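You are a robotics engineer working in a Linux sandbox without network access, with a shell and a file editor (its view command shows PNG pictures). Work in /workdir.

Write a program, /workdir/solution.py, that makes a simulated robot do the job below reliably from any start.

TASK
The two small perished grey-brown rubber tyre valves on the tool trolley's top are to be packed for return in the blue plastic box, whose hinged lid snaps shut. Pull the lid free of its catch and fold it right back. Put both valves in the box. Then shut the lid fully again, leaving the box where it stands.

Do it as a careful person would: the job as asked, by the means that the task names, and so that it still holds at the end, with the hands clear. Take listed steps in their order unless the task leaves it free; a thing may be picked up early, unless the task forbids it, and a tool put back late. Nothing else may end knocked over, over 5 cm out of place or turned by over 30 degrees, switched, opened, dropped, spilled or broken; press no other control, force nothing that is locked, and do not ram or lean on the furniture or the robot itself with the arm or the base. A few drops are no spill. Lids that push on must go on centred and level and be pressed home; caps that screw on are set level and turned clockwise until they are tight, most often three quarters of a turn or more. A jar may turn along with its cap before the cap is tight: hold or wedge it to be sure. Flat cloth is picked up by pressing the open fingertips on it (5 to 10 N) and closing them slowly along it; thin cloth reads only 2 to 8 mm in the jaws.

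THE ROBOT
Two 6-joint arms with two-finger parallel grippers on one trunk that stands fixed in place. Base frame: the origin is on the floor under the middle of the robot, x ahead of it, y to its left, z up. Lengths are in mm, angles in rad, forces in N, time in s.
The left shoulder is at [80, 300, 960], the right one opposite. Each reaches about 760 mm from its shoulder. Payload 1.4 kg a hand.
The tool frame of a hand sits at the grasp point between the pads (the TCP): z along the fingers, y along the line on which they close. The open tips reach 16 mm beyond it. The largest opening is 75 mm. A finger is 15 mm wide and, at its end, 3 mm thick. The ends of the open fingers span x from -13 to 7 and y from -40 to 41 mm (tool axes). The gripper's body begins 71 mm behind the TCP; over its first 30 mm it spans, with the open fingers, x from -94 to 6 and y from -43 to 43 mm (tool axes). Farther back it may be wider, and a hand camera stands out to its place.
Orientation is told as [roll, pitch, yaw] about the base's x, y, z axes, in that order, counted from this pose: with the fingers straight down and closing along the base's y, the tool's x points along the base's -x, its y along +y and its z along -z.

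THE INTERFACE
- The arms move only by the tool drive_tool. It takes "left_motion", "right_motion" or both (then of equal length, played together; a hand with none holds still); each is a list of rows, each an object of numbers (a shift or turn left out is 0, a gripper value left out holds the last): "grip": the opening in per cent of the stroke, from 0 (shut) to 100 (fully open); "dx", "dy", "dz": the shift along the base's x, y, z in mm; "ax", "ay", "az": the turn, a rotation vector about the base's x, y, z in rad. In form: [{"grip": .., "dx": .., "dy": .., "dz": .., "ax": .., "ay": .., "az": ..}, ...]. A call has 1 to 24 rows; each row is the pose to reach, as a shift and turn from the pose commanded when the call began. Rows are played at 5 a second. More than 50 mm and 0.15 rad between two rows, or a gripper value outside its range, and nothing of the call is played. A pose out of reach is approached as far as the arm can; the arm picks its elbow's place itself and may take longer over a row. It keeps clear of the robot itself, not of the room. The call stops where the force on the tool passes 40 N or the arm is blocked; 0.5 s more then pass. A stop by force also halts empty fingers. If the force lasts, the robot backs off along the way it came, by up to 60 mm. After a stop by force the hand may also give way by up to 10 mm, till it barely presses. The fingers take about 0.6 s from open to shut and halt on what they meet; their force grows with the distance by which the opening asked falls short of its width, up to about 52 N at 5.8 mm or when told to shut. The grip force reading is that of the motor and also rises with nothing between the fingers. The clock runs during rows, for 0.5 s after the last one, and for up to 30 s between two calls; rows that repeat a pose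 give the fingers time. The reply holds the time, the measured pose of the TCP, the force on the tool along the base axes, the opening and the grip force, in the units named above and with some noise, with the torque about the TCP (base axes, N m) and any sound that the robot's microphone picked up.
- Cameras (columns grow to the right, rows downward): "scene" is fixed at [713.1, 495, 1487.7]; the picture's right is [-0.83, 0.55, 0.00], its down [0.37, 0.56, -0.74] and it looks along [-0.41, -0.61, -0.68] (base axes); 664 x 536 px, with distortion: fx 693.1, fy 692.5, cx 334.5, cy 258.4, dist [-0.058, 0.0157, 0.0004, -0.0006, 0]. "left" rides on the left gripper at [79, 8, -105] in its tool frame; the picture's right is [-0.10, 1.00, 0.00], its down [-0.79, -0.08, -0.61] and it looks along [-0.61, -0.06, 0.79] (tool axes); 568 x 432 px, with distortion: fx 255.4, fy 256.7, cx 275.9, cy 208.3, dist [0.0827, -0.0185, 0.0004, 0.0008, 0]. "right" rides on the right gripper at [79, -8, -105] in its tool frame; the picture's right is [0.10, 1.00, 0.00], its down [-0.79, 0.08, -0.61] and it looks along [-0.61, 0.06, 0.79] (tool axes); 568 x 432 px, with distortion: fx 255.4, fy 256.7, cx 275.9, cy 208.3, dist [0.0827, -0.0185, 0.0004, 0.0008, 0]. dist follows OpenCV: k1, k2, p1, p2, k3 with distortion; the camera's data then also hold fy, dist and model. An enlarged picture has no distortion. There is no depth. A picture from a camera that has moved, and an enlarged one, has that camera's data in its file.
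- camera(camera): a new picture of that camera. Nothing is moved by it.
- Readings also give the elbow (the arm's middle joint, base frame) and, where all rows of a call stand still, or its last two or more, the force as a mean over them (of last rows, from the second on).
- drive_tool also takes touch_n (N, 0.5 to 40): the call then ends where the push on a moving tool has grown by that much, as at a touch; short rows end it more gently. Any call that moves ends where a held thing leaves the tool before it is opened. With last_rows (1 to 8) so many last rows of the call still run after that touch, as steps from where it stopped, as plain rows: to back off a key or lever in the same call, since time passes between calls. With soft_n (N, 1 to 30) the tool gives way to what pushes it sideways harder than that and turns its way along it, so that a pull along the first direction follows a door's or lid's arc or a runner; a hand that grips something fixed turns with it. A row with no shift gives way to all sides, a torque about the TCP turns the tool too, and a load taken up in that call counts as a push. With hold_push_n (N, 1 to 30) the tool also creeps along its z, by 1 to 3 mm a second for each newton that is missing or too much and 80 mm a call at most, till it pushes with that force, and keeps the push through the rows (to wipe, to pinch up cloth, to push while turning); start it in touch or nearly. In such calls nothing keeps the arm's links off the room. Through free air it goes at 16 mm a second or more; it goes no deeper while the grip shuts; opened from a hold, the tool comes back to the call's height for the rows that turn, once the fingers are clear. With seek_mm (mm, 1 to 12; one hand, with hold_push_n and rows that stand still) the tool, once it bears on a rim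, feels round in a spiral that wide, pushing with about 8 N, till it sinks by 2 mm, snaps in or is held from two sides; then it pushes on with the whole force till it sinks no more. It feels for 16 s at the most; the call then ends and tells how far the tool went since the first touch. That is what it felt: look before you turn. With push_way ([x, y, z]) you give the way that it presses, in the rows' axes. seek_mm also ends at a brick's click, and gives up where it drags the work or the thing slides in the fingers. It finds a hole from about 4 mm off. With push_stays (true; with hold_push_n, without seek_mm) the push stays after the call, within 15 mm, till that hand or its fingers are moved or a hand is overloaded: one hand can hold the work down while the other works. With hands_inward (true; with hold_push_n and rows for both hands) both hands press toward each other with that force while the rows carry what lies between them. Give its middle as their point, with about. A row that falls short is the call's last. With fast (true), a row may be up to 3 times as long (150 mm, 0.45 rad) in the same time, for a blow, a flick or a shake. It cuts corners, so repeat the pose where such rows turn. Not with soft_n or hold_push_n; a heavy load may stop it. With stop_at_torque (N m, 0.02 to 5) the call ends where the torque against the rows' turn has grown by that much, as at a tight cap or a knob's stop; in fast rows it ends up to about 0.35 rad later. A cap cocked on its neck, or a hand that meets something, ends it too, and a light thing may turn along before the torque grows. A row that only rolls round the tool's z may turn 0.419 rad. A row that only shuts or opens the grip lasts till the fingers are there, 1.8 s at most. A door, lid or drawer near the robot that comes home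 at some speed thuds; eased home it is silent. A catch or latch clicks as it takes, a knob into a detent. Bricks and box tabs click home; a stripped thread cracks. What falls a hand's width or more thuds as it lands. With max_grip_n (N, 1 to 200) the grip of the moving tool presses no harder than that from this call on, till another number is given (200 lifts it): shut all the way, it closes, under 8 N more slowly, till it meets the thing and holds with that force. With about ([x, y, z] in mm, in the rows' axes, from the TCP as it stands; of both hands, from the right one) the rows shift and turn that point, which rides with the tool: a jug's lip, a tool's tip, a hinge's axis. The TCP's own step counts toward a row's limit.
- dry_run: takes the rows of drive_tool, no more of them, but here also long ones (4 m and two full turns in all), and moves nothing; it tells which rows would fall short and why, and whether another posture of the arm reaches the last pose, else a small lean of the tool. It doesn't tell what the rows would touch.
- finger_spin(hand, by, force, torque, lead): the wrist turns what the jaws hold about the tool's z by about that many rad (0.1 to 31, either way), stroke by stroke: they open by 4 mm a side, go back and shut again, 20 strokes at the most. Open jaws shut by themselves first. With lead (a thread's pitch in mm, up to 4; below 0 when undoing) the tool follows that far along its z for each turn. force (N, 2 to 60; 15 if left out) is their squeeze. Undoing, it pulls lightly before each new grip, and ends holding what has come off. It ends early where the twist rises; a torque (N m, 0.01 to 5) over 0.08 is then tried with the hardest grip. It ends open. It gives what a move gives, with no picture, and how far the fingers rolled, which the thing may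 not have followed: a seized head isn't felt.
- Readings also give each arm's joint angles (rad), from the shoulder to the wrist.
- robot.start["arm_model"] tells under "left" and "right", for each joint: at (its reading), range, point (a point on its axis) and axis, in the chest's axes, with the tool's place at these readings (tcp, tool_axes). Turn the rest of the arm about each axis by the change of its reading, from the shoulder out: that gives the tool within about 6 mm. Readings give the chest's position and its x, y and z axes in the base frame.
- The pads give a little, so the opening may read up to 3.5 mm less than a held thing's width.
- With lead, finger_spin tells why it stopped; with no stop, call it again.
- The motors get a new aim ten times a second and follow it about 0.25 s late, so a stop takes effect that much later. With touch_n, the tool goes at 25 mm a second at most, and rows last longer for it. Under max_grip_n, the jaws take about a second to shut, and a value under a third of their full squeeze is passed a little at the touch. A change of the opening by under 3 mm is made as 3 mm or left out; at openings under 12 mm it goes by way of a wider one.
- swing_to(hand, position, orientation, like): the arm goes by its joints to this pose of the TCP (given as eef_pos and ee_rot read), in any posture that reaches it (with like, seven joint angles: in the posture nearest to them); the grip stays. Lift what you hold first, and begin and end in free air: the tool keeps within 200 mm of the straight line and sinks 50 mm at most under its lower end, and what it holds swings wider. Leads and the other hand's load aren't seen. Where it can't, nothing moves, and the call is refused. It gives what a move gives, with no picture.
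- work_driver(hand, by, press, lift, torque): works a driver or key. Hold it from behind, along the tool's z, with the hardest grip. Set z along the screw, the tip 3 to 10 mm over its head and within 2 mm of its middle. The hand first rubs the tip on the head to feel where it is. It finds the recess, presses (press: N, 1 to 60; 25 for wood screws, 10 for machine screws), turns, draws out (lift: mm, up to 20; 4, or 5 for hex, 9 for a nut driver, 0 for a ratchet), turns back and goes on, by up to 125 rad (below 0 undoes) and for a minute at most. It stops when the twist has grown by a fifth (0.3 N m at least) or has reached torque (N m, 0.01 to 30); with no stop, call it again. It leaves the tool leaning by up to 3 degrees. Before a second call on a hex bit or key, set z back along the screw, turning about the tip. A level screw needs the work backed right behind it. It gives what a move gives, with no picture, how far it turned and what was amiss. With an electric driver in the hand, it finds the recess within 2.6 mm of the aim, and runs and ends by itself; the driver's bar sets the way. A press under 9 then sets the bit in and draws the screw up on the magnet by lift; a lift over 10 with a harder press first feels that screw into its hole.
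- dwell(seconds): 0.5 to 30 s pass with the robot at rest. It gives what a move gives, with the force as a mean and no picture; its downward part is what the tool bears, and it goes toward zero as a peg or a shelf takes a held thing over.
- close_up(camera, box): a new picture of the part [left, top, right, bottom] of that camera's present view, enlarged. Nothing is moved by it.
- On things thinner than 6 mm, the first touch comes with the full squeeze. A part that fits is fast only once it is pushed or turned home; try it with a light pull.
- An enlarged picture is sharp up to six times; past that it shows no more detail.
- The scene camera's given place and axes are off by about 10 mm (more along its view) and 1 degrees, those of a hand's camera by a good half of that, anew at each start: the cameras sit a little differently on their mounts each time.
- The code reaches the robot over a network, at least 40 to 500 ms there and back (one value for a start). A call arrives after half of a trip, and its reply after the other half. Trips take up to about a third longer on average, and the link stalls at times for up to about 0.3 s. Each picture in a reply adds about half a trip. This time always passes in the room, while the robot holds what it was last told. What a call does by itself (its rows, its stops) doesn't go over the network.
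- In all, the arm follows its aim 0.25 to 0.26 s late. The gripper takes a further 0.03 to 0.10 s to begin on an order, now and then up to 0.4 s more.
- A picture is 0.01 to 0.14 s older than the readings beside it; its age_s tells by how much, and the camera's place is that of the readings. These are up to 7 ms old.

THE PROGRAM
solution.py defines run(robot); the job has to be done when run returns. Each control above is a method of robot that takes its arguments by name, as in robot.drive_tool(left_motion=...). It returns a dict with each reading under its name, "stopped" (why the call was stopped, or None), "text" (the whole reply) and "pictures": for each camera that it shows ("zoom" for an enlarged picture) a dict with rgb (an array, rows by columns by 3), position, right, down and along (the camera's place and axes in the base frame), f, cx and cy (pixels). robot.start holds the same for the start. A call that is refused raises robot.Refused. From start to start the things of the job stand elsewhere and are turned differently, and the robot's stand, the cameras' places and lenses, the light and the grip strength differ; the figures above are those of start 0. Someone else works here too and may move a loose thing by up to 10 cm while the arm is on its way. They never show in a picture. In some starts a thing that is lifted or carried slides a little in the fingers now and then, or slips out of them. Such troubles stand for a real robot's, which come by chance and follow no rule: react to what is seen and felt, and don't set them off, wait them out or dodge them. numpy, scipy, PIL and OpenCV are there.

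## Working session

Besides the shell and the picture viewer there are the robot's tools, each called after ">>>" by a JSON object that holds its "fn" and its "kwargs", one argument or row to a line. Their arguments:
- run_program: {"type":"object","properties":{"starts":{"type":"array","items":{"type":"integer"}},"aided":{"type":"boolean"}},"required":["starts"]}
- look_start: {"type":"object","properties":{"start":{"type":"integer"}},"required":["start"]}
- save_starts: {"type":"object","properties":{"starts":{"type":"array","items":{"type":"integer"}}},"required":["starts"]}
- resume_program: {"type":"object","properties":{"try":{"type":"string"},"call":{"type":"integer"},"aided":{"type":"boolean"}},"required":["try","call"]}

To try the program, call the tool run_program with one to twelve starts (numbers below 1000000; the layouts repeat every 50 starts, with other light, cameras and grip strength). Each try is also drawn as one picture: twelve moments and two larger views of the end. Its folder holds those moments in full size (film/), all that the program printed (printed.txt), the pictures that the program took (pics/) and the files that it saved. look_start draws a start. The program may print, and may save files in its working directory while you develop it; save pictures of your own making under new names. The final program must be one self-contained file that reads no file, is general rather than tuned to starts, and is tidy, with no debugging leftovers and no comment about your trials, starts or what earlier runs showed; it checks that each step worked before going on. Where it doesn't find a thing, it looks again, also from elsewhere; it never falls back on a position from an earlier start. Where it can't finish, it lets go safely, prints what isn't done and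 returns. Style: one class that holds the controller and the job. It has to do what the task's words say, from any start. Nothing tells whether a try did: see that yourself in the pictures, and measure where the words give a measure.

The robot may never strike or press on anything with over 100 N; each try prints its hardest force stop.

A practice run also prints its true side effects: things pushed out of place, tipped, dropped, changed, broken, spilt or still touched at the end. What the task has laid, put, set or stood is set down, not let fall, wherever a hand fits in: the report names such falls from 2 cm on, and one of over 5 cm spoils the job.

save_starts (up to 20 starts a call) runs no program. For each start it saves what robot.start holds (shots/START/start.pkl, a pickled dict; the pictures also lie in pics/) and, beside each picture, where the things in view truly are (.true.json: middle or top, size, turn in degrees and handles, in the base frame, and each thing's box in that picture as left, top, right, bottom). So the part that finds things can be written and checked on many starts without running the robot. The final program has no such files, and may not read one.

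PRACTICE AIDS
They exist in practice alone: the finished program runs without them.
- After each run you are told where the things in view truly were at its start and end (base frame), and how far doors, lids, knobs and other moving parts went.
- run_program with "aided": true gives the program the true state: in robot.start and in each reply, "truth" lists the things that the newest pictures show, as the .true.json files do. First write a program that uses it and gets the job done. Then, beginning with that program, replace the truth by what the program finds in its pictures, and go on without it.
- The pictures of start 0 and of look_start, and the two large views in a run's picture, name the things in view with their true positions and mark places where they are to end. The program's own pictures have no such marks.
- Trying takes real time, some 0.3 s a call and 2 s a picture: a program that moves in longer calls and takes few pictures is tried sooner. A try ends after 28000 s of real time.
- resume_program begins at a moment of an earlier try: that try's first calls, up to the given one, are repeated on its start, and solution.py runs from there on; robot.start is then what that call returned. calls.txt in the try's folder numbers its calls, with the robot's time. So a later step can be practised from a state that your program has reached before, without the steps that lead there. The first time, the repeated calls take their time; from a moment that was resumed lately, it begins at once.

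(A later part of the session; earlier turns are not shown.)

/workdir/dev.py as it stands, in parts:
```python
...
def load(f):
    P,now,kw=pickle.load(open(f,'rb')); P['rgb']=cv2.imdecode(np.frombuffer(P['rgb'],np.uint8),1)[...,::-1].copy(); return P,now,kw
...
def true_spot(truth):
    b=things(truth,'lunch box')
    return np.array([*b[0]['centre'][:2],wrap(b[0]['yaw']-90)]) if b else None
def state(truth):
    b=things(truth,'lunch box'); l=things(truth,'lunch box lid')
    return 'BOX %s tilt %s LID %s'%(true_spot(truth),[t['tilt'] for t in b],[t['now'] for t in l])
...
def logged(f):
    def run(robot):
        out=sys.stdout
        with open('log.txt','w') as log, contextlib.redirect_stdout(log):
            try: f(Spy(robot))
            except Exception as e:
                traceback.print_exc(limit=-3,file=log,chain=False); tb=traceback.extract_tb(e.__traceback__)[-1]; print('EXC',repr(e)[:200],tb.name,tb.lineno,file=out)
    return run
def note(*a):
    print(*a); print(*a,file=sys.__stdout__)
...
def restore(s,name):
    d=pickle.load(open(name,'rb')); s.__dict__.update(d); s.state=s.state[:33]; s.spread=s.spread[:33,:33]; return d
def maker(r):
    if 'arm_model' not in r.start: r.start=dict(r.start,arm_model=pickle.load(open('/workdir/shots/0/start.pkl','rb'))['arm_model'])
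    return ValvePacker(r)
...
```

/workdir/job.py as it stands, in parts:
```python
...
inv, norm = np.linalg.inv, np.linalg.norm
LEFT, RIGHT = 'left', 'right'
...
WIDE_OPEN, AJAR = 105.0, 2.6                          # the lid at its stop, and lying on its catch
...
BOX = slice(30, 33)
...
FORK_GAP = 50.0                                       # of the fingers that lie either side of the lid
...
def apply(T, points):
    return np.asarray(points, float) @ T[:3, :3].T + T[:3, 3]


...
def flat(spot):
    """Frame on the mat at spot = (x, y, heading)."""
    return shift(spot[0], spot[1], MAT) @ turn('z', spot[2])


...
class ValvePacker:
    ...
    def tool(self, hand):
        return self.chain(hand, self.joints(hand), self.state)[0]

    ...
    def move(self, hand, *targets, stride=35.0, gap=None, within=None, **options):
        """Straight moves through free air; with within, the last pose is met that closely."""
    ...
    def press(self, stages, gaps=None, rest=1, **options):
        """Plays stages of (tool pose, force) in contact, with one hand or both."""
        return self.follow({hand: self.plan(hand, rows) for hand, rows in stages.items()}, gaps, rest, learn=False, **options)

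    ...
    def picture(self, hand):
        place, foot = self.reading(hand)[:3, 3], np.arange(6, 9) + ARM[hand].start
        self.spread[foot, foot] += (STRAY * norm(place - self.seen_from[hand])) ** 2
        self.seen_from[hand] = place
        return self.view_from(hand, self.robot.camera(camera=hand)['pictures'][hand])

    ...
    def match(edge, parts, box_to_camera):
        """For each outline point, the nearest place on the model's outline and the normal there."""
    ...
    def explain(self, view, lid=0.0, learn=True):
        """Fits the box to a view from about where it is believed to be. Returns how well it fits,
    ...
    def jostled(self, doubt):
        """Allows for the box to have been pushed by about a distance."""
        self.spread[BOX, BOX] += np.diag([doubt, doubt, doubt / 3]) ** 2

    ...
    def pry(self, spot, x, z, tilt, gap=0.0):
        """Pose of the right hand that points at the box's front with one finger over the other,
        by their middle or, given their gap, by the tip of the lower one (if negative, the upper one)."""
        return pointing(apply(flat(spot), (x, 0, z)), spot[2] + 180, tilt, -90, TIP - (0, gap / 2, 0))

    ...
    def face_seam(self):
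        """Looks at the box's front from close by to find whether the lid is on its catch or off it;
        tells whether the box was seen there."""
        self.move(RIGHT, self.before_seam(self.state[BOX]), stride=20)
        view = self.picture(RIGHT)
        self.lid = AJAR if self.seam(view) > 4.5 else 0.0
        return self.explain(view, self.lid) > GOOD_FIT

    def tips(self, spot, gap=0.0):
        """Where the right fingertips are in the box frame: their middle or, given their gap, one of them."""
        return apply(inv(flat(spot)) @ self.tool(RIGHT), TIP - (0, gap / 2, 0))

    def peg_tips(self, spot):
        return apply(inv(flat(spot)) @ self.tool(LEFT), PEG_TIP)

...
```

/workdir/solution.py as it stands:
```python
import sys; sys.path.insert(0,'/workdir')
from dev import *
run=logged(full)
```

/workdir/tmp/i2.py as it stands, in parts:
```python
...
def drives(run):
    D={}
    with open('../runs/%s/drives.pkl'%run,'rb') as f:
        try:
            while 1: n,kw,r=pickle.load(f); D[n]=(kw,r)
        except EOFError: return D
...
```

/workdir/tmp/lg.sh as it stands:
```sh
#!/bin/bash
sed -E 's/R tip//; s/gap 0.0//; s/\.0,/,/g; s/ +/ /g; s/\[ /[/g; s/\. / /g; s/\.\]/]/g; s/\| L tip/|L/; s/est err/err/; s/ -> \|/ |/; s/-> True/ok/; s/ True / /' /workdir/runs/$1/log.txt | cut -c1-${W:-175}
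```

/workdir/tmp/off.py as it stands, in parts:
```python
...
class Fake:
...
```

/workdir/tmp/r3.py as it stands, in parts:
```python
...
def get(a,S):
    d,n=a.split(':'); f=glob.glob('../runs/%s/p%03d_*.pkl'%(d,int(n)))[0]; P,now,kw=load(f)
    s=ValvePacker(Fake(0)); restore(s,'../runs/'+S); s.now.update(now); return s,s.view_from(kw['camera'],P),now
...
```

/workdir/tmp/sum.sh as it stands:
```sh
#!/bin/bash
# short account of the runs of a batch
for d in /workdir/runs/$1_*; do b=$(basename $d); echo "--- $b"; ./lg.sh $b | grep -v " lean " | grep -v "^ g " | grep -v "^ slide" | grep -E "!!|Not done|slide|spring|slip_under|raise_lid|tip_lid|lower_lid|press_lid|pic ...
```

```bash
cd /workdir/tmp && ./sum.sh 070 | cut -c1-100 | grep -v "^ *slide" | head -150
```

```text
--- 070_start100
[34] work_spot[] -> [490 140 -108]  BOX [470 139 -88] LID [-0.0]
[49] slide[(180, 0)]  BOX [495 144 -109] LID [-0.0]
[71] spring_catch[28.0] ok  BOX [498 150 -109] LID [2.6]
[79] slip_under[] ok  BOX [498 150 -109] LID [3.9]
[82] raise_lid[]  BOX [498 150 -109] LID [105.0]
[96] pick_valve [[530, -159, 779], [0, 0, -54]] gap 15.3
[105] packed_valves [[453, 196, 783]] gap 27.1
[118] pick_valve [[523, -212, 779], [3, -36, 96]] gap 13.7
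[127] packed_valves [[452, 196, 783], [529, 162, 783]] gap 26.6
[134] lower_lid[]  BOX [497 148 -109] LID [2.6]
[142] press_lid[] ok  BOX [497 148 -109] LID [-0.0]
[169] slide[(180, 0)]  BOX [471 141 -88] LID [-0.0]
end 173 BOX [471 141 -88] LID [-0.0]
--- 070_start53
[34] work_spot[] -> [500 180 -108]  BOX [459 206 -37] LID [-0.0]
[63] slide[(180, 0)]  BOX [506 176 -109] LID [-0.0]
[86] spring_catch[28.0] ok  BOX [510 177 -107] LID [2.6]
[93] slip_under[] ok  BOX [510 177 -107] LID [4.6]
[96] raise_lid[]  BOX [509 175 -107] LID [105.0]
[111] pick_valve [[531, -108, 779], [6, -12, -60]] gap 14.3
[120] packed_valves [[504, 217, 783]] gap 27.3
[132] pick_valve [[528, -161, 779], [6, -36, 96]] gap 14.6
[142] packed_valves [[504, 217, 783], [540, 164, 783]] gap 26.7
[149] lower_lid[]  BOX [509 175 -107] LID [2.6]
[157] press_lid[] ok  BOX [509 175 -107] LID [-0.0]
[198] slide[(180, 0)]  BOX [458 200 -37] LID [-0.0]
end 202 BOX [458 200 -37] LID [-0.0]
--- 070_start64
[34] work_spot[] -> [500 180 -108]  BOX [484 193 -26] LID [-0.0]
[61] slide[(180, 0)]  BOX [496 181 -111] LID [-0.0]
[87] spring_catch[28.0] ok  BOX [501 189 -110] LID [2.6]
[109] slip_under[] ok  BOX [501 176 -109] LID [6.4]
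[112] raise_lid[]  BOX [500 175 -109] LID [105.0]
[127] pick_valve [[529, -109, 779], [6, -12, -60]] gap 14.7
[136] packed_valves [[464, 237, 783]] gap 26.7
[148] pick_valve [[523, -162, 779], [0, -36, 90]] gap 13.6
[158] packed_valves [[464, 237, 783], [495, 188, 783]] gap 26.7
[165] lower_lid[]  BOX [500 173 -109] LID [2.6]
[173] press_lid[] ok  BOX [500 174 -109] LID [-0.0]
[191] slide[(180, 0)]  BOX [502 177 -107] LID [-0.0]
[203] slide[(180, 0)]  BOX [502 178 -95] LID [-0.0]
[228] slide[(180, 0)]  BOX [488 195 -29] LID [-0.0]
end 232 BOX [488 195 -29] LID [-0.0]
--- 070_start65
[34] work_spot[] -> [500 180 -108]  BOX [470 234 81] LID [-0.0]
[65] slide[(0, 0)]  BOX [504 174 161] LID [-0.0]
[84] slide[(270, 0)]  BOX [498 171 -147] LID [-0.0]
[104] slide[(180, 0)]  BOX [501 177 -107] LID [-0.0]
[125] spring_catch[28.0] ok  BOX [509 187 -106] LID [2.6]
[154] slip_under[] -> False  BOX [544 206 -105] LID [2.6]
[156] raise_lid[]  BOX [544 205 -105] LID [2.6]
[159] work_spot[] -> [510 170 -108]  BOX [544 205 -105] LID [2.6]
[173] slide[(180, 0)]  BOX [513 167 -109] LID [2.6]
[213] slip_under[] -> False  BOX [542 204 -107] LID [2.6]
[215] raise_lid[]  BOX [542 203 -107] LID [2.6]
[218] work_spot[] -> [500 180 -108]  BOX [542 203 -107] LID [2.6]
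[232] slide[(180, 0)]  BOX [515 178 -108] LID [2.6]
[245] slip_under[] ok  BOX [515 179 -108] LID [4.1]
[248] raise_lid[]  BOX [515 179 -108] LID [105.0]
[263] pick_valve [[524, -105, 779], [9, -18, -60]] gap 14.6
[273] packed_valves [[494, 211, 783]] gap 26.5
[285] pick_valve [[516, -154, 779], [-3, -36, -96]] gap 13.6
[295] packed_valves [[495, 211, 783], [527, 175, 783]] gap 26.5
[302] lower_lid[]  BOX [515 178 -108] LID [2.6]
[309] press_lid[] ok  BOX [515 178 -108] LID [-0.0]
[326] slide[(270, 1)]  BOX [512 183 -109] LID [-0.0]
[359] slide[(270, 1)]  BOX [515 181 117] LID [-0.0]
[370] slide[(0, 0)]  BOX [508 179 99] LID [-0.0]
[383] slide[(0, 0)]  BOX [496 202 80] LID [-0.0]
[396] slide[(0, 0)]  BOX [469 234 82] LID [-0.0]
end 400 BOX [469 234 82] LID [-0.0]
--- 070_start67
[34] work_spot[] -> [500 60 -108]  BOX [498 49 22] LID [-0.0]
[60] slide[(90, 0)]  BOX [501 68 -68] LID [-0.0]
[77] slide[(180, 0)]  BOX [496 62 -107] LID [-0.0]
[99] spring_catch[28.0] ok  BOX [502 73 -107] LID [2.6]
[107] slip_under[] ok  BOX [502 73 -107] LID [3.5]
[110] raise_lid[]  BOX [502 73 -107] LID [105.0]
[122] pick_valve [[534, -155, 779], [0, 0, -54]] gap 15.5
[131] packed_valves [[463, 115, 783]] gap 27.5
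[142] pick_valve [[526, -211, 779], [3, -36, 96]] gap 14.4
[151] packed_valves [[463, 115, 783], [551, 44, 783]] gap 27.4
[158] lower_lid[]  BOX [501 72 -107] LID [2.6]
[166] press_lid[] ok  BOX [501 72 -107] LID [-0.0]
[201] slide[(180, 0)]  BOX [497 65 -13] LID [-0.0]
[218] slide[(90, 0)]  BOX [501 55 21] LID [-0.0]
end 222 BOX None tilt [] LID [-0.0]
--- 070_start68
[34] work_spot[] -> [490 120 -108]  BOX [468 127 109] LID [-0.0]
[57] slide[(0, 0)]  BOX [494 123 167] LID [-0.0]
[80] slide[(270, 0)]  BOX [494 128 -109] LID [-0.0]
[102] spring_catch[28.0] ok  BOX [497 135 -109] LID [2.6]
[121] slip_under[] ok  BOX [505 137 -108] LID [3.8]
[124] raise_lid[]  BOX [504 136 -108] LID [105.0]
[141] pick_valve [[525, -91, 779], [3, -6, -54]] gap 15.3
[150] packed_valves [[459, 186, 783]] gap 27.4
[163] pick_valve [[520, -213, 779], [6, -36, 102]] gap 13.9
[172] packed_valves [[459, 186, 783], [557, 124, 783]] gap 26.8
[180] lower_lid[]  BOX [504 134 -108] LID [2.6]
[188] press_lid[] ok  BOX [504 134 -108] LID [-0.0]
[223] slide[(270, 0)]  BOX [494 122 164] LID [-0.0]
[246] slide[(0, 0)]  BOX [473 125 108] LID [-0.0]
end 250 BOX [473 125 108] LID [-0.0]
--- 070_start69
[34] work_spot[] -> [500 70 -116]  BOX [444 74 163] LID [-0.0]
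[62] slide[(270, 0)]  BOX [499 78 -115] LID [-0.0]
[85] spring_catch[28.0] ok  BOX [510 87 -113] LID [2.6]
[95] slip_under[] ok  BOX [510 87 -113] LID [4.0]
[98] raise_lid[]  BOX [509 86 -113] LID [105.0]
[112] pick_valve [[529, -110, 779], [6, -12, -60]] gap 14.8
[121] packed_valves [[469, 128, 783]] gap 26.6
[136] pick_valve [[599, -141, 779], [21, -18, 96]] gap 13.7
[145] packed_valves [[469, 128, 783], [566, 62, 783]] gap 27.4
[152] lower_lid[]  BOX [510 83 -113] LID [2.6]
[159] press_lid[] ok  BOX [509 84 -113] LID [-0.0]
[191] slide[(270, 0)]  BOX [499 74 163] LID [-0.0]
[204] slide[(270, 0)]  BOX [448 74 163] LID [-0.0]
end 208 BOX [448 74 163] LID [-0.0]
--- 070_start70
[34] work_spot[] -> [540 70 -108]  BOX [515 19 8] LID [-0.0]
[51] slide[(90, 0)]  BOX [535 71 -17] LID [-0.0]
[78] slide[(180, 0)]  BOX [542 71 -110] LID [-0.0]
[101] spring_catch[28.0] ok  BOX [545 80 -112] LID [2.6]
[108] slip_under[] ok  BOX [545 80 -112] LID [4.0]
[111] raise_lid[]  BOX [545 80 -112] LID [105.0]
[123] pick_valve [[581, -154, 779], [15, -18, -54]] gap 14.6
[133] packed_valves [[534, 84, 783]] gap 26.6
[145] pick_valve [[577, -201, 779], [9, -36, -84]] gap 13.4
[155] packed_valves [[534, 84, 783], [611, 61, 783]] gap 26.9
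[162] lower_lid[]  BOX [544 79 -112] LID [2.6]
[170] press_lid[] ok  BOX [544 79 -112] LID [-0.0]
[205] slide[(180, 0)]  BOX [539 73 -27] LID [-0.0]
[223] slide[(90, 0)]  BOX [526 36 10] LID [-0.0]
[234] slide[(90, 0)]  BOX [515 23 8] LID [-0.0]
end 238 BOX None tilt [] LID [-0.0]
--- 070_start71
[46] work_spot[] -> [500 180 -108]  BOX [504 229 -90] LID [-0.0]
[58] slide[(180, 0)]  BOX [501 192 -89] LID [-0.0]
[71] slide[(180, 0)]  BOX [500 190 -103] LID [-0.0]
 !! call 76 ['stopped in row 3 (left hand): the force on the tool passed its limit at 40 N (the read
[93] spring_catch[28.0] ok  BOX [503 196 -103] LID [5.2]
[101] slip_under[] ok  BOX [503 197 -103] LID [4.7]
[104] raise_lid[]  BOX [503 196 -103] LID [105.0]
[119] pick_valve [[519, -116, 779], [9, -18, -60]] gap 13.8
[129] packed_valves [[477, 189, 783]] gap 26.7
[141] pick_valve [[514, -169, 779], [0, -36, 90]] gap 13.5
[150] packed_valves [[477, 189, 783], [558, 196, 783]] gap 27.3
[157] lower_lid[]  BOX [503 196 -103] LID [2.6]
[164] press_lid[] ok  BOX [503 196 -103] LID [-0.0]
```

```bash
cd /workdir/tmp && ./sum.sh 070 | cut -c1-100 | tail -48; W=200 ./lg.sh 070_start65 | grep -v " lean \|^ g" | sed -n 1,200p | grep -n "" | sed -n 8,70p
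```

```text
[53] slide[(180, 0)]  BOX [448 221 -108] LID [-0.0]
[73] spring_catch[28.0] ok  BOX [454 233 -106] LID [2.6]
[81] slip_under[] ok  BOX [454 231 -106] LID [4.2]
[84] raise_lid[]  BOX [453 231 -106] LID [105.0]
[101] pick_valve [[402, -12, 779], [0, 0, -84]] gap 15.4
[110] packed_valves [[402, 287, 783]] gap 27.3
[123] pick_valve [[467, -106, 779], [-2, -36, 84]] gap 13.6
[133] packed_valves [[401, 287, 783], [476, 228, 783]] gap 26.6
[140] lower_lid[]  BOX [455 231 -105] LID [2.6]
[147] press_lid[] ok  BOX [455 231 -105] LID [-0.0]
[179] slide[(180, 0)]  BOX [481 279 -136] LID [-0.0]
end 183 BOX [481 279 -136] LID [-0.0]
--- 070_start73
[34] work_spot[] -> [500 180 -108]  BOX [520 241 34] LID [-0.0]
[66] slide[(90, 0)]  BOX [508 186 -64] LID [-0.0]
[80] slide[(180, 0)]  BOX [494 187 -82] LID [-0.0]
[93] slide[(180, 0)]  BOX [497 180 -94] LID [-0.0]
[102] slide[(180, 0)]  BOX [478 186 -94] LID [-0.0]
[124] spring_catch[28.0] ok  BOX [482 202 -93] LID [2.6]
[132] slip_under[] ok  BOX [482 202 -93] LID [4.8]
[135] raise_lid[]  BOX [482 201 -93] LID [105.0]
[149] pick_valve [[535, -107, 779], [6, -12, -60]] gap 14.3
[158] packed_valves [[471, 241, 783]] gap 27.4
[171] pick_valve [[534, -159, 779], [0, -36, 90]] gap 13.7
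[180] packed_valves [[472, 240, 783], [539, 251, 783]] gap 26.6
[187] lower_lid[]  BOX [482 201 -93] LID [2.6]
[194] press_lid[] ok  BOX [482 201 -93] LID [-0.0]
 !! call 223 ['left hand out of reach, approached as far as the arm can: row 1 (row 1: the arm would
 !! call 224 ['left hand out of reach, approached as far as the arm can: row 1 (row 1: the arm would
[226] slide[(180, 0)]  BOX [499 194 -20] LID [-0.0]
[251] slide[(90, 0)]  BOX [518 241 37] LID [-0.0]
end 255 BOX [518 241 37] LID [-0.0]
--- 070_start78
[34] work_spot[] -> [530 120 -108]  BOX [525 117 -85] LID [-0.0]
[44] slide[(180, 0)]  BOX [523 122 -88] LID [-0.0]
[62] slide[(180, 0)]  BOX [525 121 -110] LID [-0.0]
[86] spring_catch[28.0] ok  BOX [525 124 -109] LID [2.8]
[93] slip_under[] ok  BOX [525 123 -109] LID [4.2]
[96] raise_lid[]  BOX [525 123 -109] LID [105.0]
[110] pick_valve [[481, -157, 779], [6, -12, -60]] gap 14.1
[119] packed_valves [[484, 168, 783]] gap 27.0
[124] pick_valve None gap 36.0
[133] pick_valve [[476, -209, 779], [-2, -36, 90]] gap 13.8
[142] packed_valves [[484, 168, 783], [556, 164, 783]] gap 26.7
[149] lower_lid[]  BOX [525 122 -109] LID [2.6]
[157] press_lid[] ok  BOX [525 122 -109] LID [-0.0]
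[187] slide[(180, 0)]  BOX [523 115 -84] LID [-0.0]
end 191 BOX [523 115 -84] LID [-0.0]
8:[84 t98] slide[(270, 0), '.'] | err [1.7 3.7 0.4] sd [3.9 3.9 0.6] | BOX [498 171 -147] tilt [0] LID [-0.0]
9: slide (180, 0) [500 175 213] -> [500 180 252] 9
10:[104 t115] slide[(180, 0), '.'] | err [4.2 3.9 0.2] sd [3.9 3.8 0.5] | BOX [501 177 -107] tilt [0] LID [-0.0]
11:[110 t124] stand_peg[] | err [3.3 4.3 0.4] sd [4.9 4.8 1.1] | BOX [501 177 -107] tilt [0] LID [-0.0]
12:[112 t125] face_seam[] ok | err [5.8 6 -0.2] sd [4.4 4.2 0.7] | BOX [501 177 -107] tilt [0] LID [-0.0]
13:[125 t143] spring_catch[28.0] ok | err [-0.5 1.5 -1.2] sd [7.4 7.3 2.1] | BOX [509 187 -106] tilt [0] LID [2.6]
14:[127 t144] face_seam[] ok | err [4 4.5 -0.2] sd [4.5 4.2 0.8] | BOX [509 187 -106] tilt [0] LID [2.6]
15:[154 t174] slip_under[] -> False | err [-15 10.6 -0.3] sd [6.2 4.6 0.6] | BOX [544 206 -105] tilt [0] LID [2.6]
16:[156 t179] raise_lid[] | err [-15 11.6 -0.3] sd [13.5 12.9 4 ] | BOX [544 205 -105] tilt [0] LID [2.6]
17:[159 t186] locate[(105, 0, 2.6, 60, 66, 72, 78, 85.0)] | err [-2.8 5.7 0.3] sd [7.3 7.2 0.5] | BOX [544 205 -105] tilt [0] LID [2.6]
18:[159 t186] work_spot[] -> [510 170 -108] | err [-2.8 5.7 0.3] sd [7.3 7.2 0.5] | BOX [544 205 -105] tilt [0] LID [2.6]
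19: slide (180, 0) [541 211 255] -> [510 170 252] 5
20:[173 t200] slide[(180, 0), '.'] | err [-0.9 1.8 -0.1] sd [5 4.9 0.5] | BOX [513 167 -109] tilt [0] LID [2.6]
21:[179 t209] stand_peg[] | err [-2.9 3.5 0.1] sd [5.4 5.3 1.1] | BOX [513 167 -109] tilt [0] LID [2.6]
22:[181 t210] face_seam[] ok | err [-2.4 4.5 -0.5] sd [5 4.7 0.6] | BOX [513 167 -109] tilt [0] LID [2.6]
23:[213 t244] slip_under[] -> False | err [-12.8 10.2 0.1] sd [5.6 5 0.6] | BOX [542 204 -107] tilt [0] LID [2.6]
24:[215 t249] raise_lid[] | err [-12.8 11.2 0.1] sd [13.3 13 4 ] | BOX [542 203 -107] tilt [0] LID [2.6]
25:[218 t256] locate[(105, 0, 2.6, 60, 66, 72, 78, 85.0)] | err [-6 6 0.6] sd [7.7 7.6 0.5] | BOX [542 203 -107] tilt [0] LID [2.6]
26:[218 t256] work_spot[] -> [500 180 -108] | err [-6 6 0.6] sd [7.7 7.6 0.5] | BOX [542 203 -107] tilt [0] LID [2.6]
27: slide (180, 0) [536 209 254] -> [500 180 252] 5
28:[232 t269] slide[(180, 0), '.'] | err [-3.5 1.6 -0 ] sd [4.6 4.5 0.4] | BOX [515 178 -108] tilt [0] LID [2.6]
29:[238 t278] stand_peg[] | err [-4.3 1.7 0.2] sd [5.5 5.4 1.1] | BOX [515 178 -108] tilt [0] LID [2.6]
30:[240 t279] face_seam[] ok | err [-3.2 2.2 -0.4] sd [5 4.8 0.6] | BOX [515 178 -108] tilt [0] LID [2.6]
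31:[245 t285] slip_under[] ok | err [-4.8 3.3 -0.2] sd [5.6 5 0.5] | BOX [515 179 -108] tilt [0] LID [4.1]
32:[248 t294] raise_lid[] | err [-4.8 3.3 -0.2] sd [13.2 13 4 ] | BOX [515 179 -108] tilt [0] LID [105.0]
33:[251 t301] locate[(105, 0, 2.6, 60, 66, 72, 78, 85.0)] | err [-6.6 2.4 -0.1] sd [8.1 8 0.4] | BOX [515 179 -108] tilt [0] LID [105.0]
34:== opening the lid and packing the valves 251 
35:[254] search_valves [[524, -105, 140], [520, -156, 104]] V [[523, -100, 779, -133, 0], [523, -149, 779, -172, 0]]
36:[263] pick_valve [[524, -105, 779], [9, -18, -60]] gap 14.6 V [[521, -102, 807, -132, 0], [523, -149, 779, -172, 0]]
37:[263] berth_for [[-25, -20, 19], [45, 0, 36]] gap 14.6 V [[521, -102, 807, -132, 0], [523, -149, 779, -172, 0]]
38:[265] carry gap 14.6 V [[502, 199, 851, -19, 37], [523, -149, 779, -172, 0]]
39:[270] release gap 26.5 V [[501, 205, 782, -10, 45], [523, -149, 779, -172, 0]]
40:[273 t344] locate[] | err [-6.5 2.4 -0 ] sd [8.1 8 0.4] | BOX [515 179 -108] tilt [0] LID [105.0]
41:[273] packed_valves [[494, 211, 783]] gap 26.5 V [[501, 205, 782, -10, 45], [523, -149, 779, -172, 0]]
42:[276] search_valves [[519, -156, 104]] V [[501, 205, 782, -10, 45], [523, -149, 779, -172, 0]]
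43:[285] pick_valve [[516, -154, 779], [-3, -36, -96]] gap 13.6 V [[501, 205, 782, -10, 45], [519, -147, 808, -173, 1]]
44:[285] berth_for [[0, 20, 17], [45, 0, 18]] gap 13.6 V [[501, 205, 782, -10, 45], [519, -147, 808, -173, 1]]
45:[287] carry gap 13.6 V [[501, 205, 782, -10, 45], [533, 169, 857, -38, 20]]
46:[292] release gap 26.5 V [[501, 205, 782, -10, 45], [533, 169, 783, -34, 0]]
47:[295 t387] locate[] | err [-6.5 2.4 0 ] sd [8.1 8 0.4] | BOX [515 179 -108] tilt [0] LID [105.0]
48:[295] packed_valves [[495, 211, 783], [527, 175, 783]] gap 26.5 V [[501, 205, 782, -10, 45], [533, 169, 783, -34, 0]]
49:== packing both valves 295 [[515, -240], [515, -240], [515, -240]]
50:[302 t405] lower_lid[] | err [-6.2 4.1 0 ] sd [11 10.9 2.7] | BOX [515 178 -108] tilt [0] LID [2.6]
51:[305 t410] locate[(105, 0, 2.6, 60, 66, 72, 78, 85.0)] | err [-5.6 3.8 0.1] sd [9 9 0.5] | BOX [515 178 -108] tilt [0] LID [2.6]
52: !! call 308 ['heard: click']
53:[309 t416] press_lid[] ok | err [-5.6 3.8 0.1] sd [9.9 9.8 1.4] | BOX [515 178 -108] tilt [0] LID [-0.0]
54:[314 t422] face_seam[] ok | err [-7.7 3 -0.1] sd [7.9 7.8 0.4] | BOX [515 178 -108] tilt [0] LID [-0.0]
55:== shutting the lid 314 
56:[317 t428] home[] -> [460.8 235.5 81.2] | err [-7.7 3 -0.1] sd [7.9 7.8 0.4] | BOX [515 178 -108] tilt [0] LID [-0.0]
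57: slide (270, 1) [507 181 252] -> [500 180 117] 25
58:[326 t439] slide[(270, 1), '.'] | err [-8.8 -0.5 0.2] sd [6.8 6.7 0.4] | BOX [512 183 -109] tilt [0] LID [-0.0]
59: slide (270, 1) [503 183 251] -> [500 180 116] 25
60:[359 t464] slide[(270, 1), '.'] | err [-6.2 -1.1 -0 ] sd [4 3.9 0.4] | BOX [515 181 117] tilt [0] LID [-0.0]
61: slide (0, 0) [509 180 117] -> [461 235 81] 13
62:[370 t477] slide[(0, 0), '.'] | err [-8.7 1 -0.2] sd [4.1 3.9 0.4] | BOX [508 179 99] tilt [0] LID [-0.0]
63: slide (0, 0) [499 180 99] -> [461 235 81] 10
64:[383 t487] slide[(0, 0), '.'] | err [-9.2 1 0.3] sd [3.9 3.7 0.4] | BOX [496 202 80] tilt [0] LID [-0.0]
65: slide (0, 0) [487 203 80] -> [461 235 81] 4
66:[396 t497] slide[(0, 0), '.'] | err [-13.3 3.7 -0.1] sd [3.7 3.5 0.4] | BOX [469 234 82] tilt [0] LID [-0.0]
67:[399 t503] home[] -> [457.4 237.8 81.3] | err [-13.4 3.7 -0.2] sd [3.7 3.5 0.4] | BOX [469 234 82] tilt [0] LID [-0.0]
68:== leaving the box where it stood 399 
69:end 400 BOX [469 234 82] tilt [0] LID [-0.0]
```

```bash
cd /workdir && cat dev.py; cat tmp/r3.py tmp/i2.py tmp/g2.py; ls runs/070_start65 | head -30
```

```text
"""development wrapper: logs calls, saves pictures and truth"""
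import pickle, numpy as np, cv2, traceback
from job import *
np.set_printoptions(precision=1,suppress=True,linewidth=200)
class Spy:
    def __init__(s,robot): s._r=robot; s.start=robot.start; s.Refused=robot.Refused; s.n=0; s.truth=robot.start.get('truth'); s.last=dict(robot.start); s.tag=''; s.log=[]
    def __getattr__(s,name):
        def call(**kw):
            r=getattr(s._r,name)(**kw); s.n+=1
            if name!='dry_run': s.last.update(r)
            if r.get('truth'): s.truth=r['truth']
            if name in('camera','close_up'):
                P=r['pictures']; P=P.get('zoom') or P[kw['camera']]
                nm='p%03d_%s%s'%(s.n,kw['camera'][0],s.tag)
                Q=dict(P); Q['rgb']=cv2.imencode('.png',P['rgb'][...,::-1])[1].tobytes()
                pickle.dump((Q,{k:v for k,v in s.last.items() if k not in('pictures','text')},kw),open(nm+'.pkl','wb'))
            else:
                if name=='drive_tool': pickle.dump((s.n,kw,{k:v for k,v in r.items() if k not in('pictures','truth')}),open('drives.pkl','ab'))
                extra=[l[:150] for l in r['text'].split('\n') if l and not l.startswith(('left_','right_','left joints','right joints','chest','clock','stops so far'))]
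                if extra or r['stopped']: print('   !! call',s.n,extra or r['stopped'])
            return r
        return call
def load(f):
    P,now,kw=pickle.load(open(f,'rb')); P['rgb']=cv2.imdecode(np.frombuffer(P['rgb'],np.uint8),1)[...,::-1].copy(); return P,now,kw
def things(truth,name): return [t for t in truth or [] if t['name']==name and 'centre' in t]
def true_spot(truth):
    b=things(truth,'lunch box')
    return np.array([*b[0]['centre'][:2],wrap(b[0]['yaw']-90)]) if b else None
def state(truth):
    b=things(truth,'lunch box'); l=things(truth,'lunch box lid')
    return 'BOX %s tilt %s LID %s'%(true_spot(truth),[t['tilt'] for t in b],[t['now'] for t in l])
def dump(s,name,**kw):
    d={k:v for k,v in s.__dict__.items() if k not in('robot','now','views','arm') and not callable(v)}; d.update(kw); pickle.dump(d,open(name,'wb'))
def chart_image(s):
    im=np.dstack([np.clip(s.off_low*2,0,255)*(s.off_low>0)+40*(s.off_low>0)]*3).clip(0,255).astype(np.uint8); im[s.off_tall<=0]=(0,0,255)
    im=cv2.resize(im,None,fx=2,fy=2,interpolation=cv2.INTER_NEAREST)
    px=lambda p:np.round(((np.array(p)[...,:2]-GRID[0,0])/CELL+.5)*2).astype(np.int32)[...,::-1]
    cv2.polylines(im,[px(apply(s.box(),outline(0,0)))],True,(255,100,0)); cv2.circle(im,px(apply(s.box(),(75,0,0))).tolist(),3,(255,100,0))
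    return im,px
import sys,contextlib
def logged(f):
    def run(robot):
        out=sys.stdout
        with open('log.txt','w') as log, contextlib.redirect_stdout(log):
            try: f(Spy(robot))
            except Exception as e:
                traceback.print_exc(limit=-3,file=log,chain=False); tb=traceback.extract_tb(e.__traceback__)[-1]; print('EXC',repr(e)[:200],tb.name,tb.lineno,file=out)
    return run
def note(*a):
    print(*a); print(*a,file=sys.__stdout__)
def trace(s,r,*names):
    """logs entry and exit of methods with the true state"""
    import functools
    for nm in names:
        def wrapf(f,nm=nm):
            def g(*a,**k):
                out=f(*a,**k); dump(s,'st_%d.pkl'%r.n,call=r.n) if nm in('locate','face_seam','slide') else 0; ts=true_spot(r.truth); e=None if ts is None else s.state[BOX]-ts
                if e is not None: e[2]=wrap(e[2])
                ar=[np.round(x,1).tolist() if isinstance(x,(np.ndarray,float)) and np.size(x)<4 else x if isinstance(x,(int,str,tuple)) else '.' for x in a]
                print('[%d t%d] %s%s -> %s | est err %s sd %s | %s'%(r.n,s.now['clock'],nm,ar,out if isinstance(out,(bool,int,float,np.bool_)) or (isinstance(out,np.ndarray) and out.size<4) else '',e,np.sqrt(np.diag(s.spread)[BOX]),state(r.truth))); return out
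            return g
        setattr(s,nm,wrapf(getattr(s,nm)))
def hands(s,spot):
    B=inv(flat(spot)); R=B@s.tool(RIGHT); L=B@s.tool(LEFT); n=s.now
    return 'R tip %s th %.0f gap %.1f F %s | L tip %s F %s'%(apply(R,TIP),np.degrees(np.arccos(-R[2,2])),s.gap(RIGHT),B[:3,:3]@n['right_wrist_force'],apply(L,PEG_TIP),B[:3,:3]@n['left_wrist_force'])
def restore(s,name):
    d=pickle.load(open(name,'rb')); s.__dict__.update(d); s.state=s.state[:33]; s.spread=s.spread[:33,:33]; return d
def maker(r):
    if 'arm_model' not in r.start: r.start=dict(r.start,arm_model=pickle.load(open('/workdir/shots/0/start.pkl','rb'))['arm_model'])
    return ValvePacker(r)
lid=lambda r:(things(r.truth,'lunch box lid') or [dict(now=-99)])[0]['now']
def watch(s,r,*names):
    """logs both hands after each of these methods"""
    for nm in names:
        def wrapf(f,nm=nm):
            def g(*a,**k):
                out=f(*a,**k); print(r.n,nm,np.round(a[1][-1]).tolist() if nm=='lean' else '',out if isinstance(out,bool) else '',hands(s,s.state[BOX]),state(r.truth)); return out
            return g
        setattr(s,nm,wrapf(getattr(s,nm)))
def valves(truth): return [np.round([*t['centre'],t['yaw'],t['tilt']]).astype(int).tolist() for t in things(truth,'perished snap-in valve')]
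def instrument(s,r):
    watch_slide(s,r)
    trace(s,r,'survey','slide','locate','work_spot','stand_peg','face_seam','spring_catch','slip_under','raise_lid','tip_lid_back','lower_lid','press_lid','home')
    watch(s,r,'lean')
    def wrapf(nm,show):
        f=getattr(s,nm)
        def g(*a,**k):
            out=f(*a,**k); print('[%d] %s'%(r.n,nm),show(a,out),'gap %.1f'%s.gap(RIGHT),'V',valves(r.truth)); return out
        setattr(s,nm,g)
    rd=lambda x:np.round(x).astype(int).tolist()
    wrapf('search_valves',lambda a,o:[rd(v) for v in o]); wrapf('packed_valves',lambda a,o:[rd(v) for v in o])
    wrapf('pick_valve',lambda a,o:o and [rd(v) for v in o]); wrapf('berth_for',lambda a,o:[rd(apply(inv(s.box()),o[0])),rd(o[1])])
    wrapf('carry',lambda a,o:o); wrapf('release',lambda a,o:'')
    cb=s.chart_bottle
    def chart_bottle(): cb(); s.bottles=getattr(s,'bottles',[])+[GRID.reshape(-1,2)[s.off_tall.argmin()].astype(int).tolist()]
    s.chart_bottle=chart_bottle
    f=s.attempt
    def attempt(what,*steps):
        ok=f(what,*steps); dump(s,'s_%s.pkl'%what.split()[0],call=r.n)
        print('==',what,ok,r.n,s.bottles[2:] if what[0] in 'tp' and hasattr(s,'bottles') else '')
        if not ok: print('FAILED',what,r.n,file=sys.__stdout__)
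        return ok
    s.attempt=attempt
def full(r):
    s=maker(r); instrument(s,r); s.work(); note('end',r.n,state(r.truth))

_scene={}
def zoom(s,r,half=130):
    if not _scene: _scene.update(r.camera(camera='scene')['pictures']['scene'])
    P=_scene; A=np.c_[P['right'],P['down'],P['along']]; l=(np.r_[s.state[BOX][:2],840]-P['position'])@A; u,v=l[:2]/l[2]*P['f']+(P['cx'],P['cy'])
    u=np.clip(u,half,663-half); v=np.clip(v,half,535-half)
    r.close_up(camera='scene',box=[int(u-half),int(v-half),int(u+half),int(v+half*.7)])
def watch_slide(s,r):
    """logs each picture taken during a slide"""
    sl,gl=s.slide,s.glance; on=[0]
    def glance(*h):
        out=gl(*h); ts=true_spot(r.truth)
        if on[0] and ts is not None:
            B=inv(flat(ts)); e=s.state[BOX]-ts; e[2]=wrap(e[2])
            print('     g',r.n,''.join(x[0] for x in h),int(out),ts,'e',e.round(),*[apply(B@s.tool(k),TIP).round() for k in (LEFT,RIGHT)])
        return out
    def slide(hold,route):
        print('   slide',hold,route[0].round(),'->',route[-1].round(),len(route)); on[0]=1; out=sl(hold,route); on[0]=0; return out
    s.slide,s.glance=slide,glance
from off import *
def get(a,S):
    d,n=a.split(':'); f=glob.glob('../runs/%s/p%03d_*.pkl'%(d,int(n)))[0]; P,now,kw=load(f)
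    s=ValvePacker(Fake(0)); restore(s,'../runs/'+S); s.now.update(now); return s,s.view_from(kw['camera'],P),now
if __name__=='__main__':
  for a in '050_start78:27 050_start78:24 050_start78:22 050_start78:43 047_start78:21 047_start78:25 049_start78:22 049_start78:24 048_start78:37'.split():
    s,v,now=get(a,'050_start78/s3.pkl'); s.state[BOX]=true_spot(now['truth'])+(0,4,0); s.jostled(5); out=[]
    for ang in(0,2.6,6,9,12,15,18,21,24):
        q=s.explain(v,ang,learn=False); out.append('%.2f/%.2f'%(q,v['close']))
    print(a,state(now['truth'])[-22:],*out)
  s,v,now=get('050_start78:37','050_start78/s3.pkl'); s.jostled(15)
  for ang in(0,2.6,55,62,70,78,85,105):
    t=time.time(); q=s.explain(v,ang,learn=False); print(ang,'%.2f/%.2f'%(q,v['close']),end='; ')
  print(time.time()-t)
from r3 import *
def drives(run):
    D={}
    with open('../runs/%s/drives.pkl'%run,'rb') as f:
        try:
            while 1: n,kw,r=pickle.load(f); D[n]=(kw,r)
        except EOFError: return D
if __name__=='__main__':
  for run,ns,bottle in(('054_start61',(48,50,52,53,56,60,63,67,69,102,104,106,109,171),(570,-245)),('054_start55',(53,55,56,60,66,69,73),(570,-245)),('054_start52',(229,237,240),(470,-295))):
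    s=ValvePacker(Fake(0)); restore(s,'../runs/'+run+'/s_opening.pkl'); D=drives(run)
    for n in ns:
        if n not in D: continue
        s.now.update(D[n][1]); T,P,A=s.chain(RIGHT,s.joints(RIGHT),s.state)
        seg=np.linspace(P[2],P[3],50); seg=seg[seg[:,2]<1010]
        print(run[-2:],n,'j4',P[3].round(),'j5',P[4].round(),'j6',P[5].round(),'d',[round(norm(p[:2]-bottle)-36) for p in P[3:]],round(norm(seg[:,:2]-bottle,axis=1).min()-36) if len(seg) else '',[l[10:48] for l in D[n][1]['text'].split('\n') if 'leant' in l])
  a=s.arm[RIGHT]; print(a['points'].round(),a['axes'].round(2).tolist(),a['tool'][:3,3]); print(apply(inv(a['tool']),a['points']).round())
from off import *
ims=[]
for a in sys.argv[1:]:
    d,n=a.split(':'); f=glob.glob('../runs/%s/p%03d_*.pkl'%(d,int(n)))[0]; P,now,kw=load(f); im=P['rgb'][...,::-1]
    if os.environ.get('CROP'): im=cv2.resize(im[110:250,220:360],None,fx=3,fy=3,interpolation=cv2.INTER_CUBIC)
    else: im=cv2.resize(im,None,fx=.75,fy=.75,interpolation=cv2.INTER_AREA)
    ims.append(label(im,a[-8:]))
sheet(ims,4)
calls.txt
drives.pkl
film
film.png
log.txt
p002_l.pkl
p003_r.pkl
p005_l.pkl
p006_r.pkl
p009_l.pkl
p012_l.pkl
p014_l.pkl
p016_l.pkl
p018_l.pkl
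p020_l.pkl
p022_l.pkl
p025_r.pkl
p027_r.pkl
p029_r.pkl
p031_r.pkl
p034_l.pkl
p036_l.pkl
p037_r.pkl
p040_l.pkl
p042_l.pkl
p043_r.pkl
p045_l.pkl
p047_l.pkl
p048_r.pkl
p050_l.pkl
```

```bash
cd /workdir/tmp && cat > k1.py <<'EOF'
from i2 import *
import re
# slip_under rows: tips in believed / true frames
def show(run,st,n0,n1):
    s=ValvePacker(Fake(0)); restore(s,'../runs/%s/st_%d.pkl'%(run,st)); D=drives(run); spot=s.state[BOX].copy()
    for n in range(n0,n1+1):
        if n in D:
            s.now.update(D[n][1]); B=inv(flat(spot))
            print(n,len(D[n][0].get('right_motion',[])),'low tip',s.tips(spot,s.gap(RIGHT)).round(1),'gap',s.gap(RIGHT),'F',(B[:3,:3]@s.now['right_wrist_force']).round(),'peg',s.peg_tips(spot).round(1))
        else:
            f=glob.glob('../runs/%s/p%03d_*.pkl'%(run,n))[0]; P,now,kw=load(f); ts=true_spot(now['truth'])
            print('   pic',n,apply(inv(flat(spot)),(*ts[:2],770)).round(1) if ts is not None else None,state(now['truth']))
if __name__=='__main__':
    a=sys.argv; show(a[1],int(a[2]),int(a[2])+1,int(a[3]))
EOF
python k1.py 070_start65 127 154; python k1.py 070_start65 240 245
```

```text
128 4 low tip [85.4  0.  46.1] gap 49.6 F [ 3. -3.  3.] peg [-63.8   9.5  -4.6]
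129 3 low tip [74.8  1.1 47.8] gap 49.6 F [ 4. -5.  4.] peg [-63.8   9.5  -4.6]
130 2 low tip [74.6  0.6 47.1] gap 49.6 F [-0. -0. -0.] peg [-63.8   9.5  -4.6]
131 7 low tip [58.1  5.5 50.5] gap 49.6 F [ 9. -6.  5.] peg [-71.1  11.8  -4.9]
   pic 132 [-2.   1.5  0. ] BOX [ 515.  193. -105.] tilt [0] LID [2.4]
133 2 low tip [74.6 -3.9 34.8] gap 49.6 F [-5.  4. -4.] peg [-69.6  12.1  -4.9]
134 4 low tip [63.4  0.6 42.9] gap 49.6 F [2. 0. 4.] peg [-69.7  12.1  -4.9]
135 2 low tip [65.9  2.6 42.2] gap 49.6 F [-3.  2. -3.] peg [-69.7  12.1  -4.9]
136 2 low tip [65.  -1.  41.9] gap 49.6 F [ 1. -1.  2.] peg [-69.7  12.1  -4.9]
137 7 low tip [53.   6.  40.2] gap 49.6 F [10. -4.  4.] peg [-76.2  11.8  -5.3]
   pic 138 [-7.5  6.1  0. ] BOX [ 521.  197. -105.] tilt [0] LID [2.6]
139 3 low tip [68.2  1.8 54.3] gap 49.6 F [-4.  4. -3.] peg [-74.4  12.4  -5.2]
140 3 low tip [61.8  1.7 50.1] gap 49.6 F [ 3. -3.  3.] peg [-74.4  12.4  -5.2]
141 2 low tip [60.8  1.3 51.3] gap 49.6 F [-0.  1. -2.] peg [-74.4  12.4  -5.2]
142 7 low tip [47.1  6.2 51.1] gap 49.6 F [ 9. -3.  4.] peg [-81.4  12.   -5.6]
   pic 143 [-13.3  11.7   0. ] BOX [ 528.  201. -105.] tilt [0] LID [2.5]
144 2 low tip [63.7  4.1 43.2] gap 49.6 F [-6.  5. -5.] peg [-76.4  12.9  -5.5]
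145 3 low tip [54.8  3.9 44. ] gap 49.6 F [ 5. -6.  4.] peg [-76.4  12.9  -5.4]
146 7 low tip [42.6 11.6 43.7] gap 49.6 F [11. -3.  4.] peg [-85.5  12.1  -6.3]
   pic 147 [-17.7  19.8   0. ] BOX [ 537.  203. -105.] tilt [0] LID [2.6]
148 2 low tip [59.1  5.  52.4] gap 49.6 F [-6.  5. -5.] peg [-80.7  13.1  -5.5]
149 3 low tip [50.7  7.1 50.7] gap 49.6 F [ 5. -4.  3.] peg [-80.7  13.   -5.6]
150 2 low tip [49.2  8.1 52.9] gap 49.8 F [ 1. -1. -3.] peg [-80.7  13.   -5.6]
151 2 low tip [49.3  7.3 51.6] gap 49.8 F [2. 0. 2.] peg [-80.7  13.   -5.6]
152 7 low tip [37.7 14.2 51.1] gap 49.6 F [11. -4.  4.] peg [-90.   12.7  -6.5]
   pic 153 [-22.5  25.7   0. ] BOX [ 544.  206. -105.] tilt [0] LID [2.5]
154 3 low tip [62.7 12.  51.9] gap 49.6 F [-5.  5. -4.] peg [-89.5  12.9  -6.5]
241 3 low tip [83.7  2.  48.2] gap 49.6 F [ 3. -2.  2.] peg [-74.4  -5.   -4.4]
242 3 low tip [73.9  0.5 46.5] gap 49.6 F [ 4. -4.  3.] peg [-74.4  -5.   -4.4]
243 7 low tip [52.4 -0.1 47.6] gap 49.6 F [ 4. -3.  2.] peg [-74.4  -5.   -4.4]
   pic 244 [1.1 3.7 0. ] BOX [ 515.  178. -108.] tilt [0] LID [2.6]
245 3 low tip [42.4 -2.6 50.4] gap 49.6 F [ 4. -2.  2.] peg [-74.4  -5.   -4.4]
```

```bash
cd /workdir && cat > tmp/e_slip.py <<'EOF'
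import sys; sys.path.insert(0,'/workdir')
from dev import *
ST='/workdir/runs/070_start65/st_127.pkl'
def go(r):
    s=maker(r); restore(s,ST)
    for off in (0,-3,3,-1.5,5,1.5,0):
        spot=s.state[BOX].copy(); h=52+off
        s.move(RIGHT, s.pry(spot, 84, h, 80, FORK_GAP), stride=10, gap=FORK_GAP)
        s.move(RIGHT, s.pry(spot, 77, h, 80, FORK_GAP), stride=4, within=1.5)
        a=s.tips(spot,FORK_GAP)
        way=[(72,0),(68,0),(65,-1),(63,-3),(62,-5),(61,-7),(60,-9),(60,-11),(59,-13)]
        s.press({RIGHT:[(s.pry(spot,x,h+z,80,FORK_GAP),np.zeros(3)) for x,z in way]})
        b=s.tips(spot,FORK_GAP); F=inv(flat(spot))[:3,:3]@s.now['right_wrist_force']
        s.press({RIGHT:[(s.pry(spot,x,h+z,80,FORK_GAP),np.zeros(3)) for x,z in [(58,-9),(56,-6),(54,-4),(52,-3)]]})
        s.jostled(4); q=s.explain(s.picture(RIGHT),AJAR)
        note(off,a,b,F.round(),s.tips(s.state[BOX],FORK_GAP),'%.2f'%q,state(r.truth))
        s.move(RIGHT, s.pry(s.state[BOX], 92, 50, 78, FORK_GAP), stride=8)
        s.face_seam()
        if not s.lid: break
run=logged(go)
EOF
cp tmp/e_slip.py solution.py
```

```text
(no output)
```

>>> {"fn": "resume_program", "kwargs": {
  "try": "070_start65",
  "call": 127,
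  "aided": true
}}

```text
start 65: the program ran to its end; ended at 209 s after 57 calls; force stops 0; side effects: lunch box was pushed out of place; fit trolley is still touched; lunch box is still touched; picture: runs/071_start65/film.png
truly, at the start (base frame, mm): lunch box lid middle [470.0, 237.0, 837.0], turned to -0.0 degrees (shut 0.0, open 105.0); perished snap-in valve middle [523.0, -100.0, 779.0], turned -133.0 degrees; perished snap-in valve middle [523.0, -149.0, 779.0], turned -172.0 degrees; leak finder bottle middle [520.0, -245.0, 865.0], turned -110.0 degrees; lunch box middle [470.0, 234.0, 791.0], turned 171.0 degrees; sockets drawer middle [488.0, 45.0, 676.0], slid to 0.0 (shut 0.0, open 349.0); paste brush middle [643.0, -73.0, 778.0], turned -98.0 degrees; spanners drawer middle [488.0, 45.0, 601.0], slid to 0.0 (shut 0.0, open 349.0); long tyre lever middle [740.0, 45.0, 777.0], turned -88.0 degrees
truly, at the end (base frame, mm): lunch box lid middle [541.0, 210.0, 840.0], turned to 2.6 degrees (shut 0.0, open 105.0); perished snap-in valve middle [523.0, -100.0, 779.0], turned -133.0 degrees; perished snap-in valve middle [523.0, -149.0, 779.0], turned -172.0 degrees; lunch box middle [541.0, 211.0, 792.0], turned -14.0 degrees; sockets drawer middle [488.0, 45.0, 676.0], slid to 0.0 (shut 0.0, open 349.0); spanners drawer middle [488.0, 45.0, 601.0], slid to 0.0 (shut 0.0, open 349.0); paste brush middle [643.0, -73.0, 778.0], turned -98.0 degrees; long tyre lever middle [740.0, 45.0, 777.0], turned -88.0 degrees; valves drawer middle [481.0, 45.0, 510.0], slid to 0.0 (shut 0.0, open 349.0); fitting trolley middle [573.0, 45.0, 395.0], turned -90.0 degrees; leak finder bottle middle [520.0, -245.0, 865.0], turned -110.0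 degrees; air tools drawer middle [471.0, 45.0, 381.0], slid to 0.0 (shut 0.0, open 349.0)
truly, parts that move: lunch box lid turns from 0 (shut) to 105 (open) degrees: -0 at the start, -0 to 6.6 on the way, 2.6 at the end; sockets drawer slides from 0 (shut) to 349 (open) mm: 0 at the start, 0 to 0 on the way, 0 at the end; spanners drawer slides from 0 (shut) to 349 (open) mm: 0 at the start, 0 to 0 on the way, 0 at the end; valves drawer slides from 0 (shut) to 349 (open) mm: 0 at the start, 0 to 0 on the way, 0 at the end; found parts drawer slides from 0 (shut) to 120 (open) mm: 0 at the start, 0 to 0 on the way, 0 at the end; air tools drawer slides from 0 (shut) to 349 (open) mm: 0 at the start, 0 to 0 on the way, 0 at the end
0 [77.1 -0.5 50.9] [61.5  3.2 49.1] [ 8. -4.  6.] [68.1  4.  50.1] 0.98 BOX [ 513.  193. -105.] tilt [0] LID [2.5]
-3 [76.8  0.3 49.9] [57.9  3.5 45.2] [ 5. -3.  5.] [46.8  0.9 46.5] 0.98 BOX [ 512.  187. -106.] tilt [0] LID [2.7]
3 [77.9 -0.5 54.2] [63.   5.5 53.4] [ 8. -3.  6.] [73.4  5.4 53.2] 0.98 BOX [ 519.  196. -105.] tilt [0] LID [2.5]
-1.5 [77.  -0.5 49.8] [61.6  4.5 49.6] [ 9. -4.  6.] [68.5  3.2 50.5] 0.98 BOX [ 524.  200. -105.] tilt [0] LID [2.3]
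5 [77.1  0.8 56.3] [64.5  7.3 55. ] [ 9. -3.  5.] [73.2  5.6 54.5] 0.98 BOX [ 533.  206. -104.] tilt [0] LID [2.3]
1.5 [76.7 -0.7 54.4] [65.2  6.2 52.4] [10. -5.  6.] [73.5  3.5 52.7] 0.98 BOX [ 541.  212. -104.] tilt [0] LID [2.2]
0 [76.9  1.1 52.6] [66.9 -0.2 48.9] [12. -6.  7.] [68.8  0.5 50. ] 0.98 BOX [ 542.  212. -104.] tilt [0] LID [2.2]
```

```bash
cd /workdir/tmp && cat > k2.py <<'EOF'
from i2 import *
import re
for run in sorted(glob.glob('../runs/06[45]_*')+glob.glob('../runs/070_*')):
    b=os.path.basename(run); L=open(run+'/log.txt').read().split('\n'); D=drives(b); last=None
    for l in L:
        m=re.match(r'\[(\d+) t\d+\] (face_seam|slip_under)\[\] -> (\w+)',l)
        if not m: continue
        if m[2]=='face_seam': last=int(m[1]); continue
        s=ValvePacker(Fake(0)); restore(s,run+'/st_%d.pkl'%last); spot=s.state[BOX].copy(); out=[]; prev=None
        for n in range(last+1,int(m[1])+1):
            if n in D:
                s.now.update(D[n][1]); t=s.tips(spot,s.gap(RIGHT))
                if n+1 not in D and n<int(m[1]): out.append('%.1f>%.1f(%d)'%(prev[2],t[2],prev[0]-t[0]))
                prev=t
        T=inv(flat(spot))@s.tool(RIGHT)
        print(b[2:],m[3][0],*out)
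EOF
python k2.py
```

```text
4_start53 T 45.4>46.9(21)
4_start62 T 46.0>46.3(22)
4_start63 T 42.7>46.3(24)
4_start76 T 46.4>46.1(22)
4_start79 T 46.8>47.0(21)
5_start51 T 47.0>44.8(21)
5_start54 T 46.7>44.3(13) 48.0>47.3(22)
5_start56 T 46.5>45.4(22)
5_start58 T 47.0>45.0(23)
5_start69 T 46.4>47.8(22)
0_start100 T 47.3>46.8(21)
0_start53 T 47.5>46.6(22)
0_start64 T 46.2>50.4(16) 43.4>36.2(11) 53.6>50.6(21)
0_start65 F 47.1>50.5(16) 41.9>40.2(12) 51.3>51.1(13) 44.0>43.7(12) 51.6>51.1(11)
0_start65 F 45.9>51.0(20) 42.0>40.1(15) 52.5>53.6(15) 40.4>41.5(16) 53.4>52.9(6)
0_start65 T 46.5>47.6(21)
0_start67 T 46.0>46.2(22)
0_start68 T 46.8>50.2(16) 43.2>42.6(13) 50.4>46.2(23)
0_start69 T 46.9>47.7(21)
0_start70 T 46.9>46.8(22)
0_start71 T 46.8>45.4(21)
0_start72 T 47.0>46.8(20)
0_start73 T 46.3>46.6(22)
0_start78 T 47.2>46.2(21)
```

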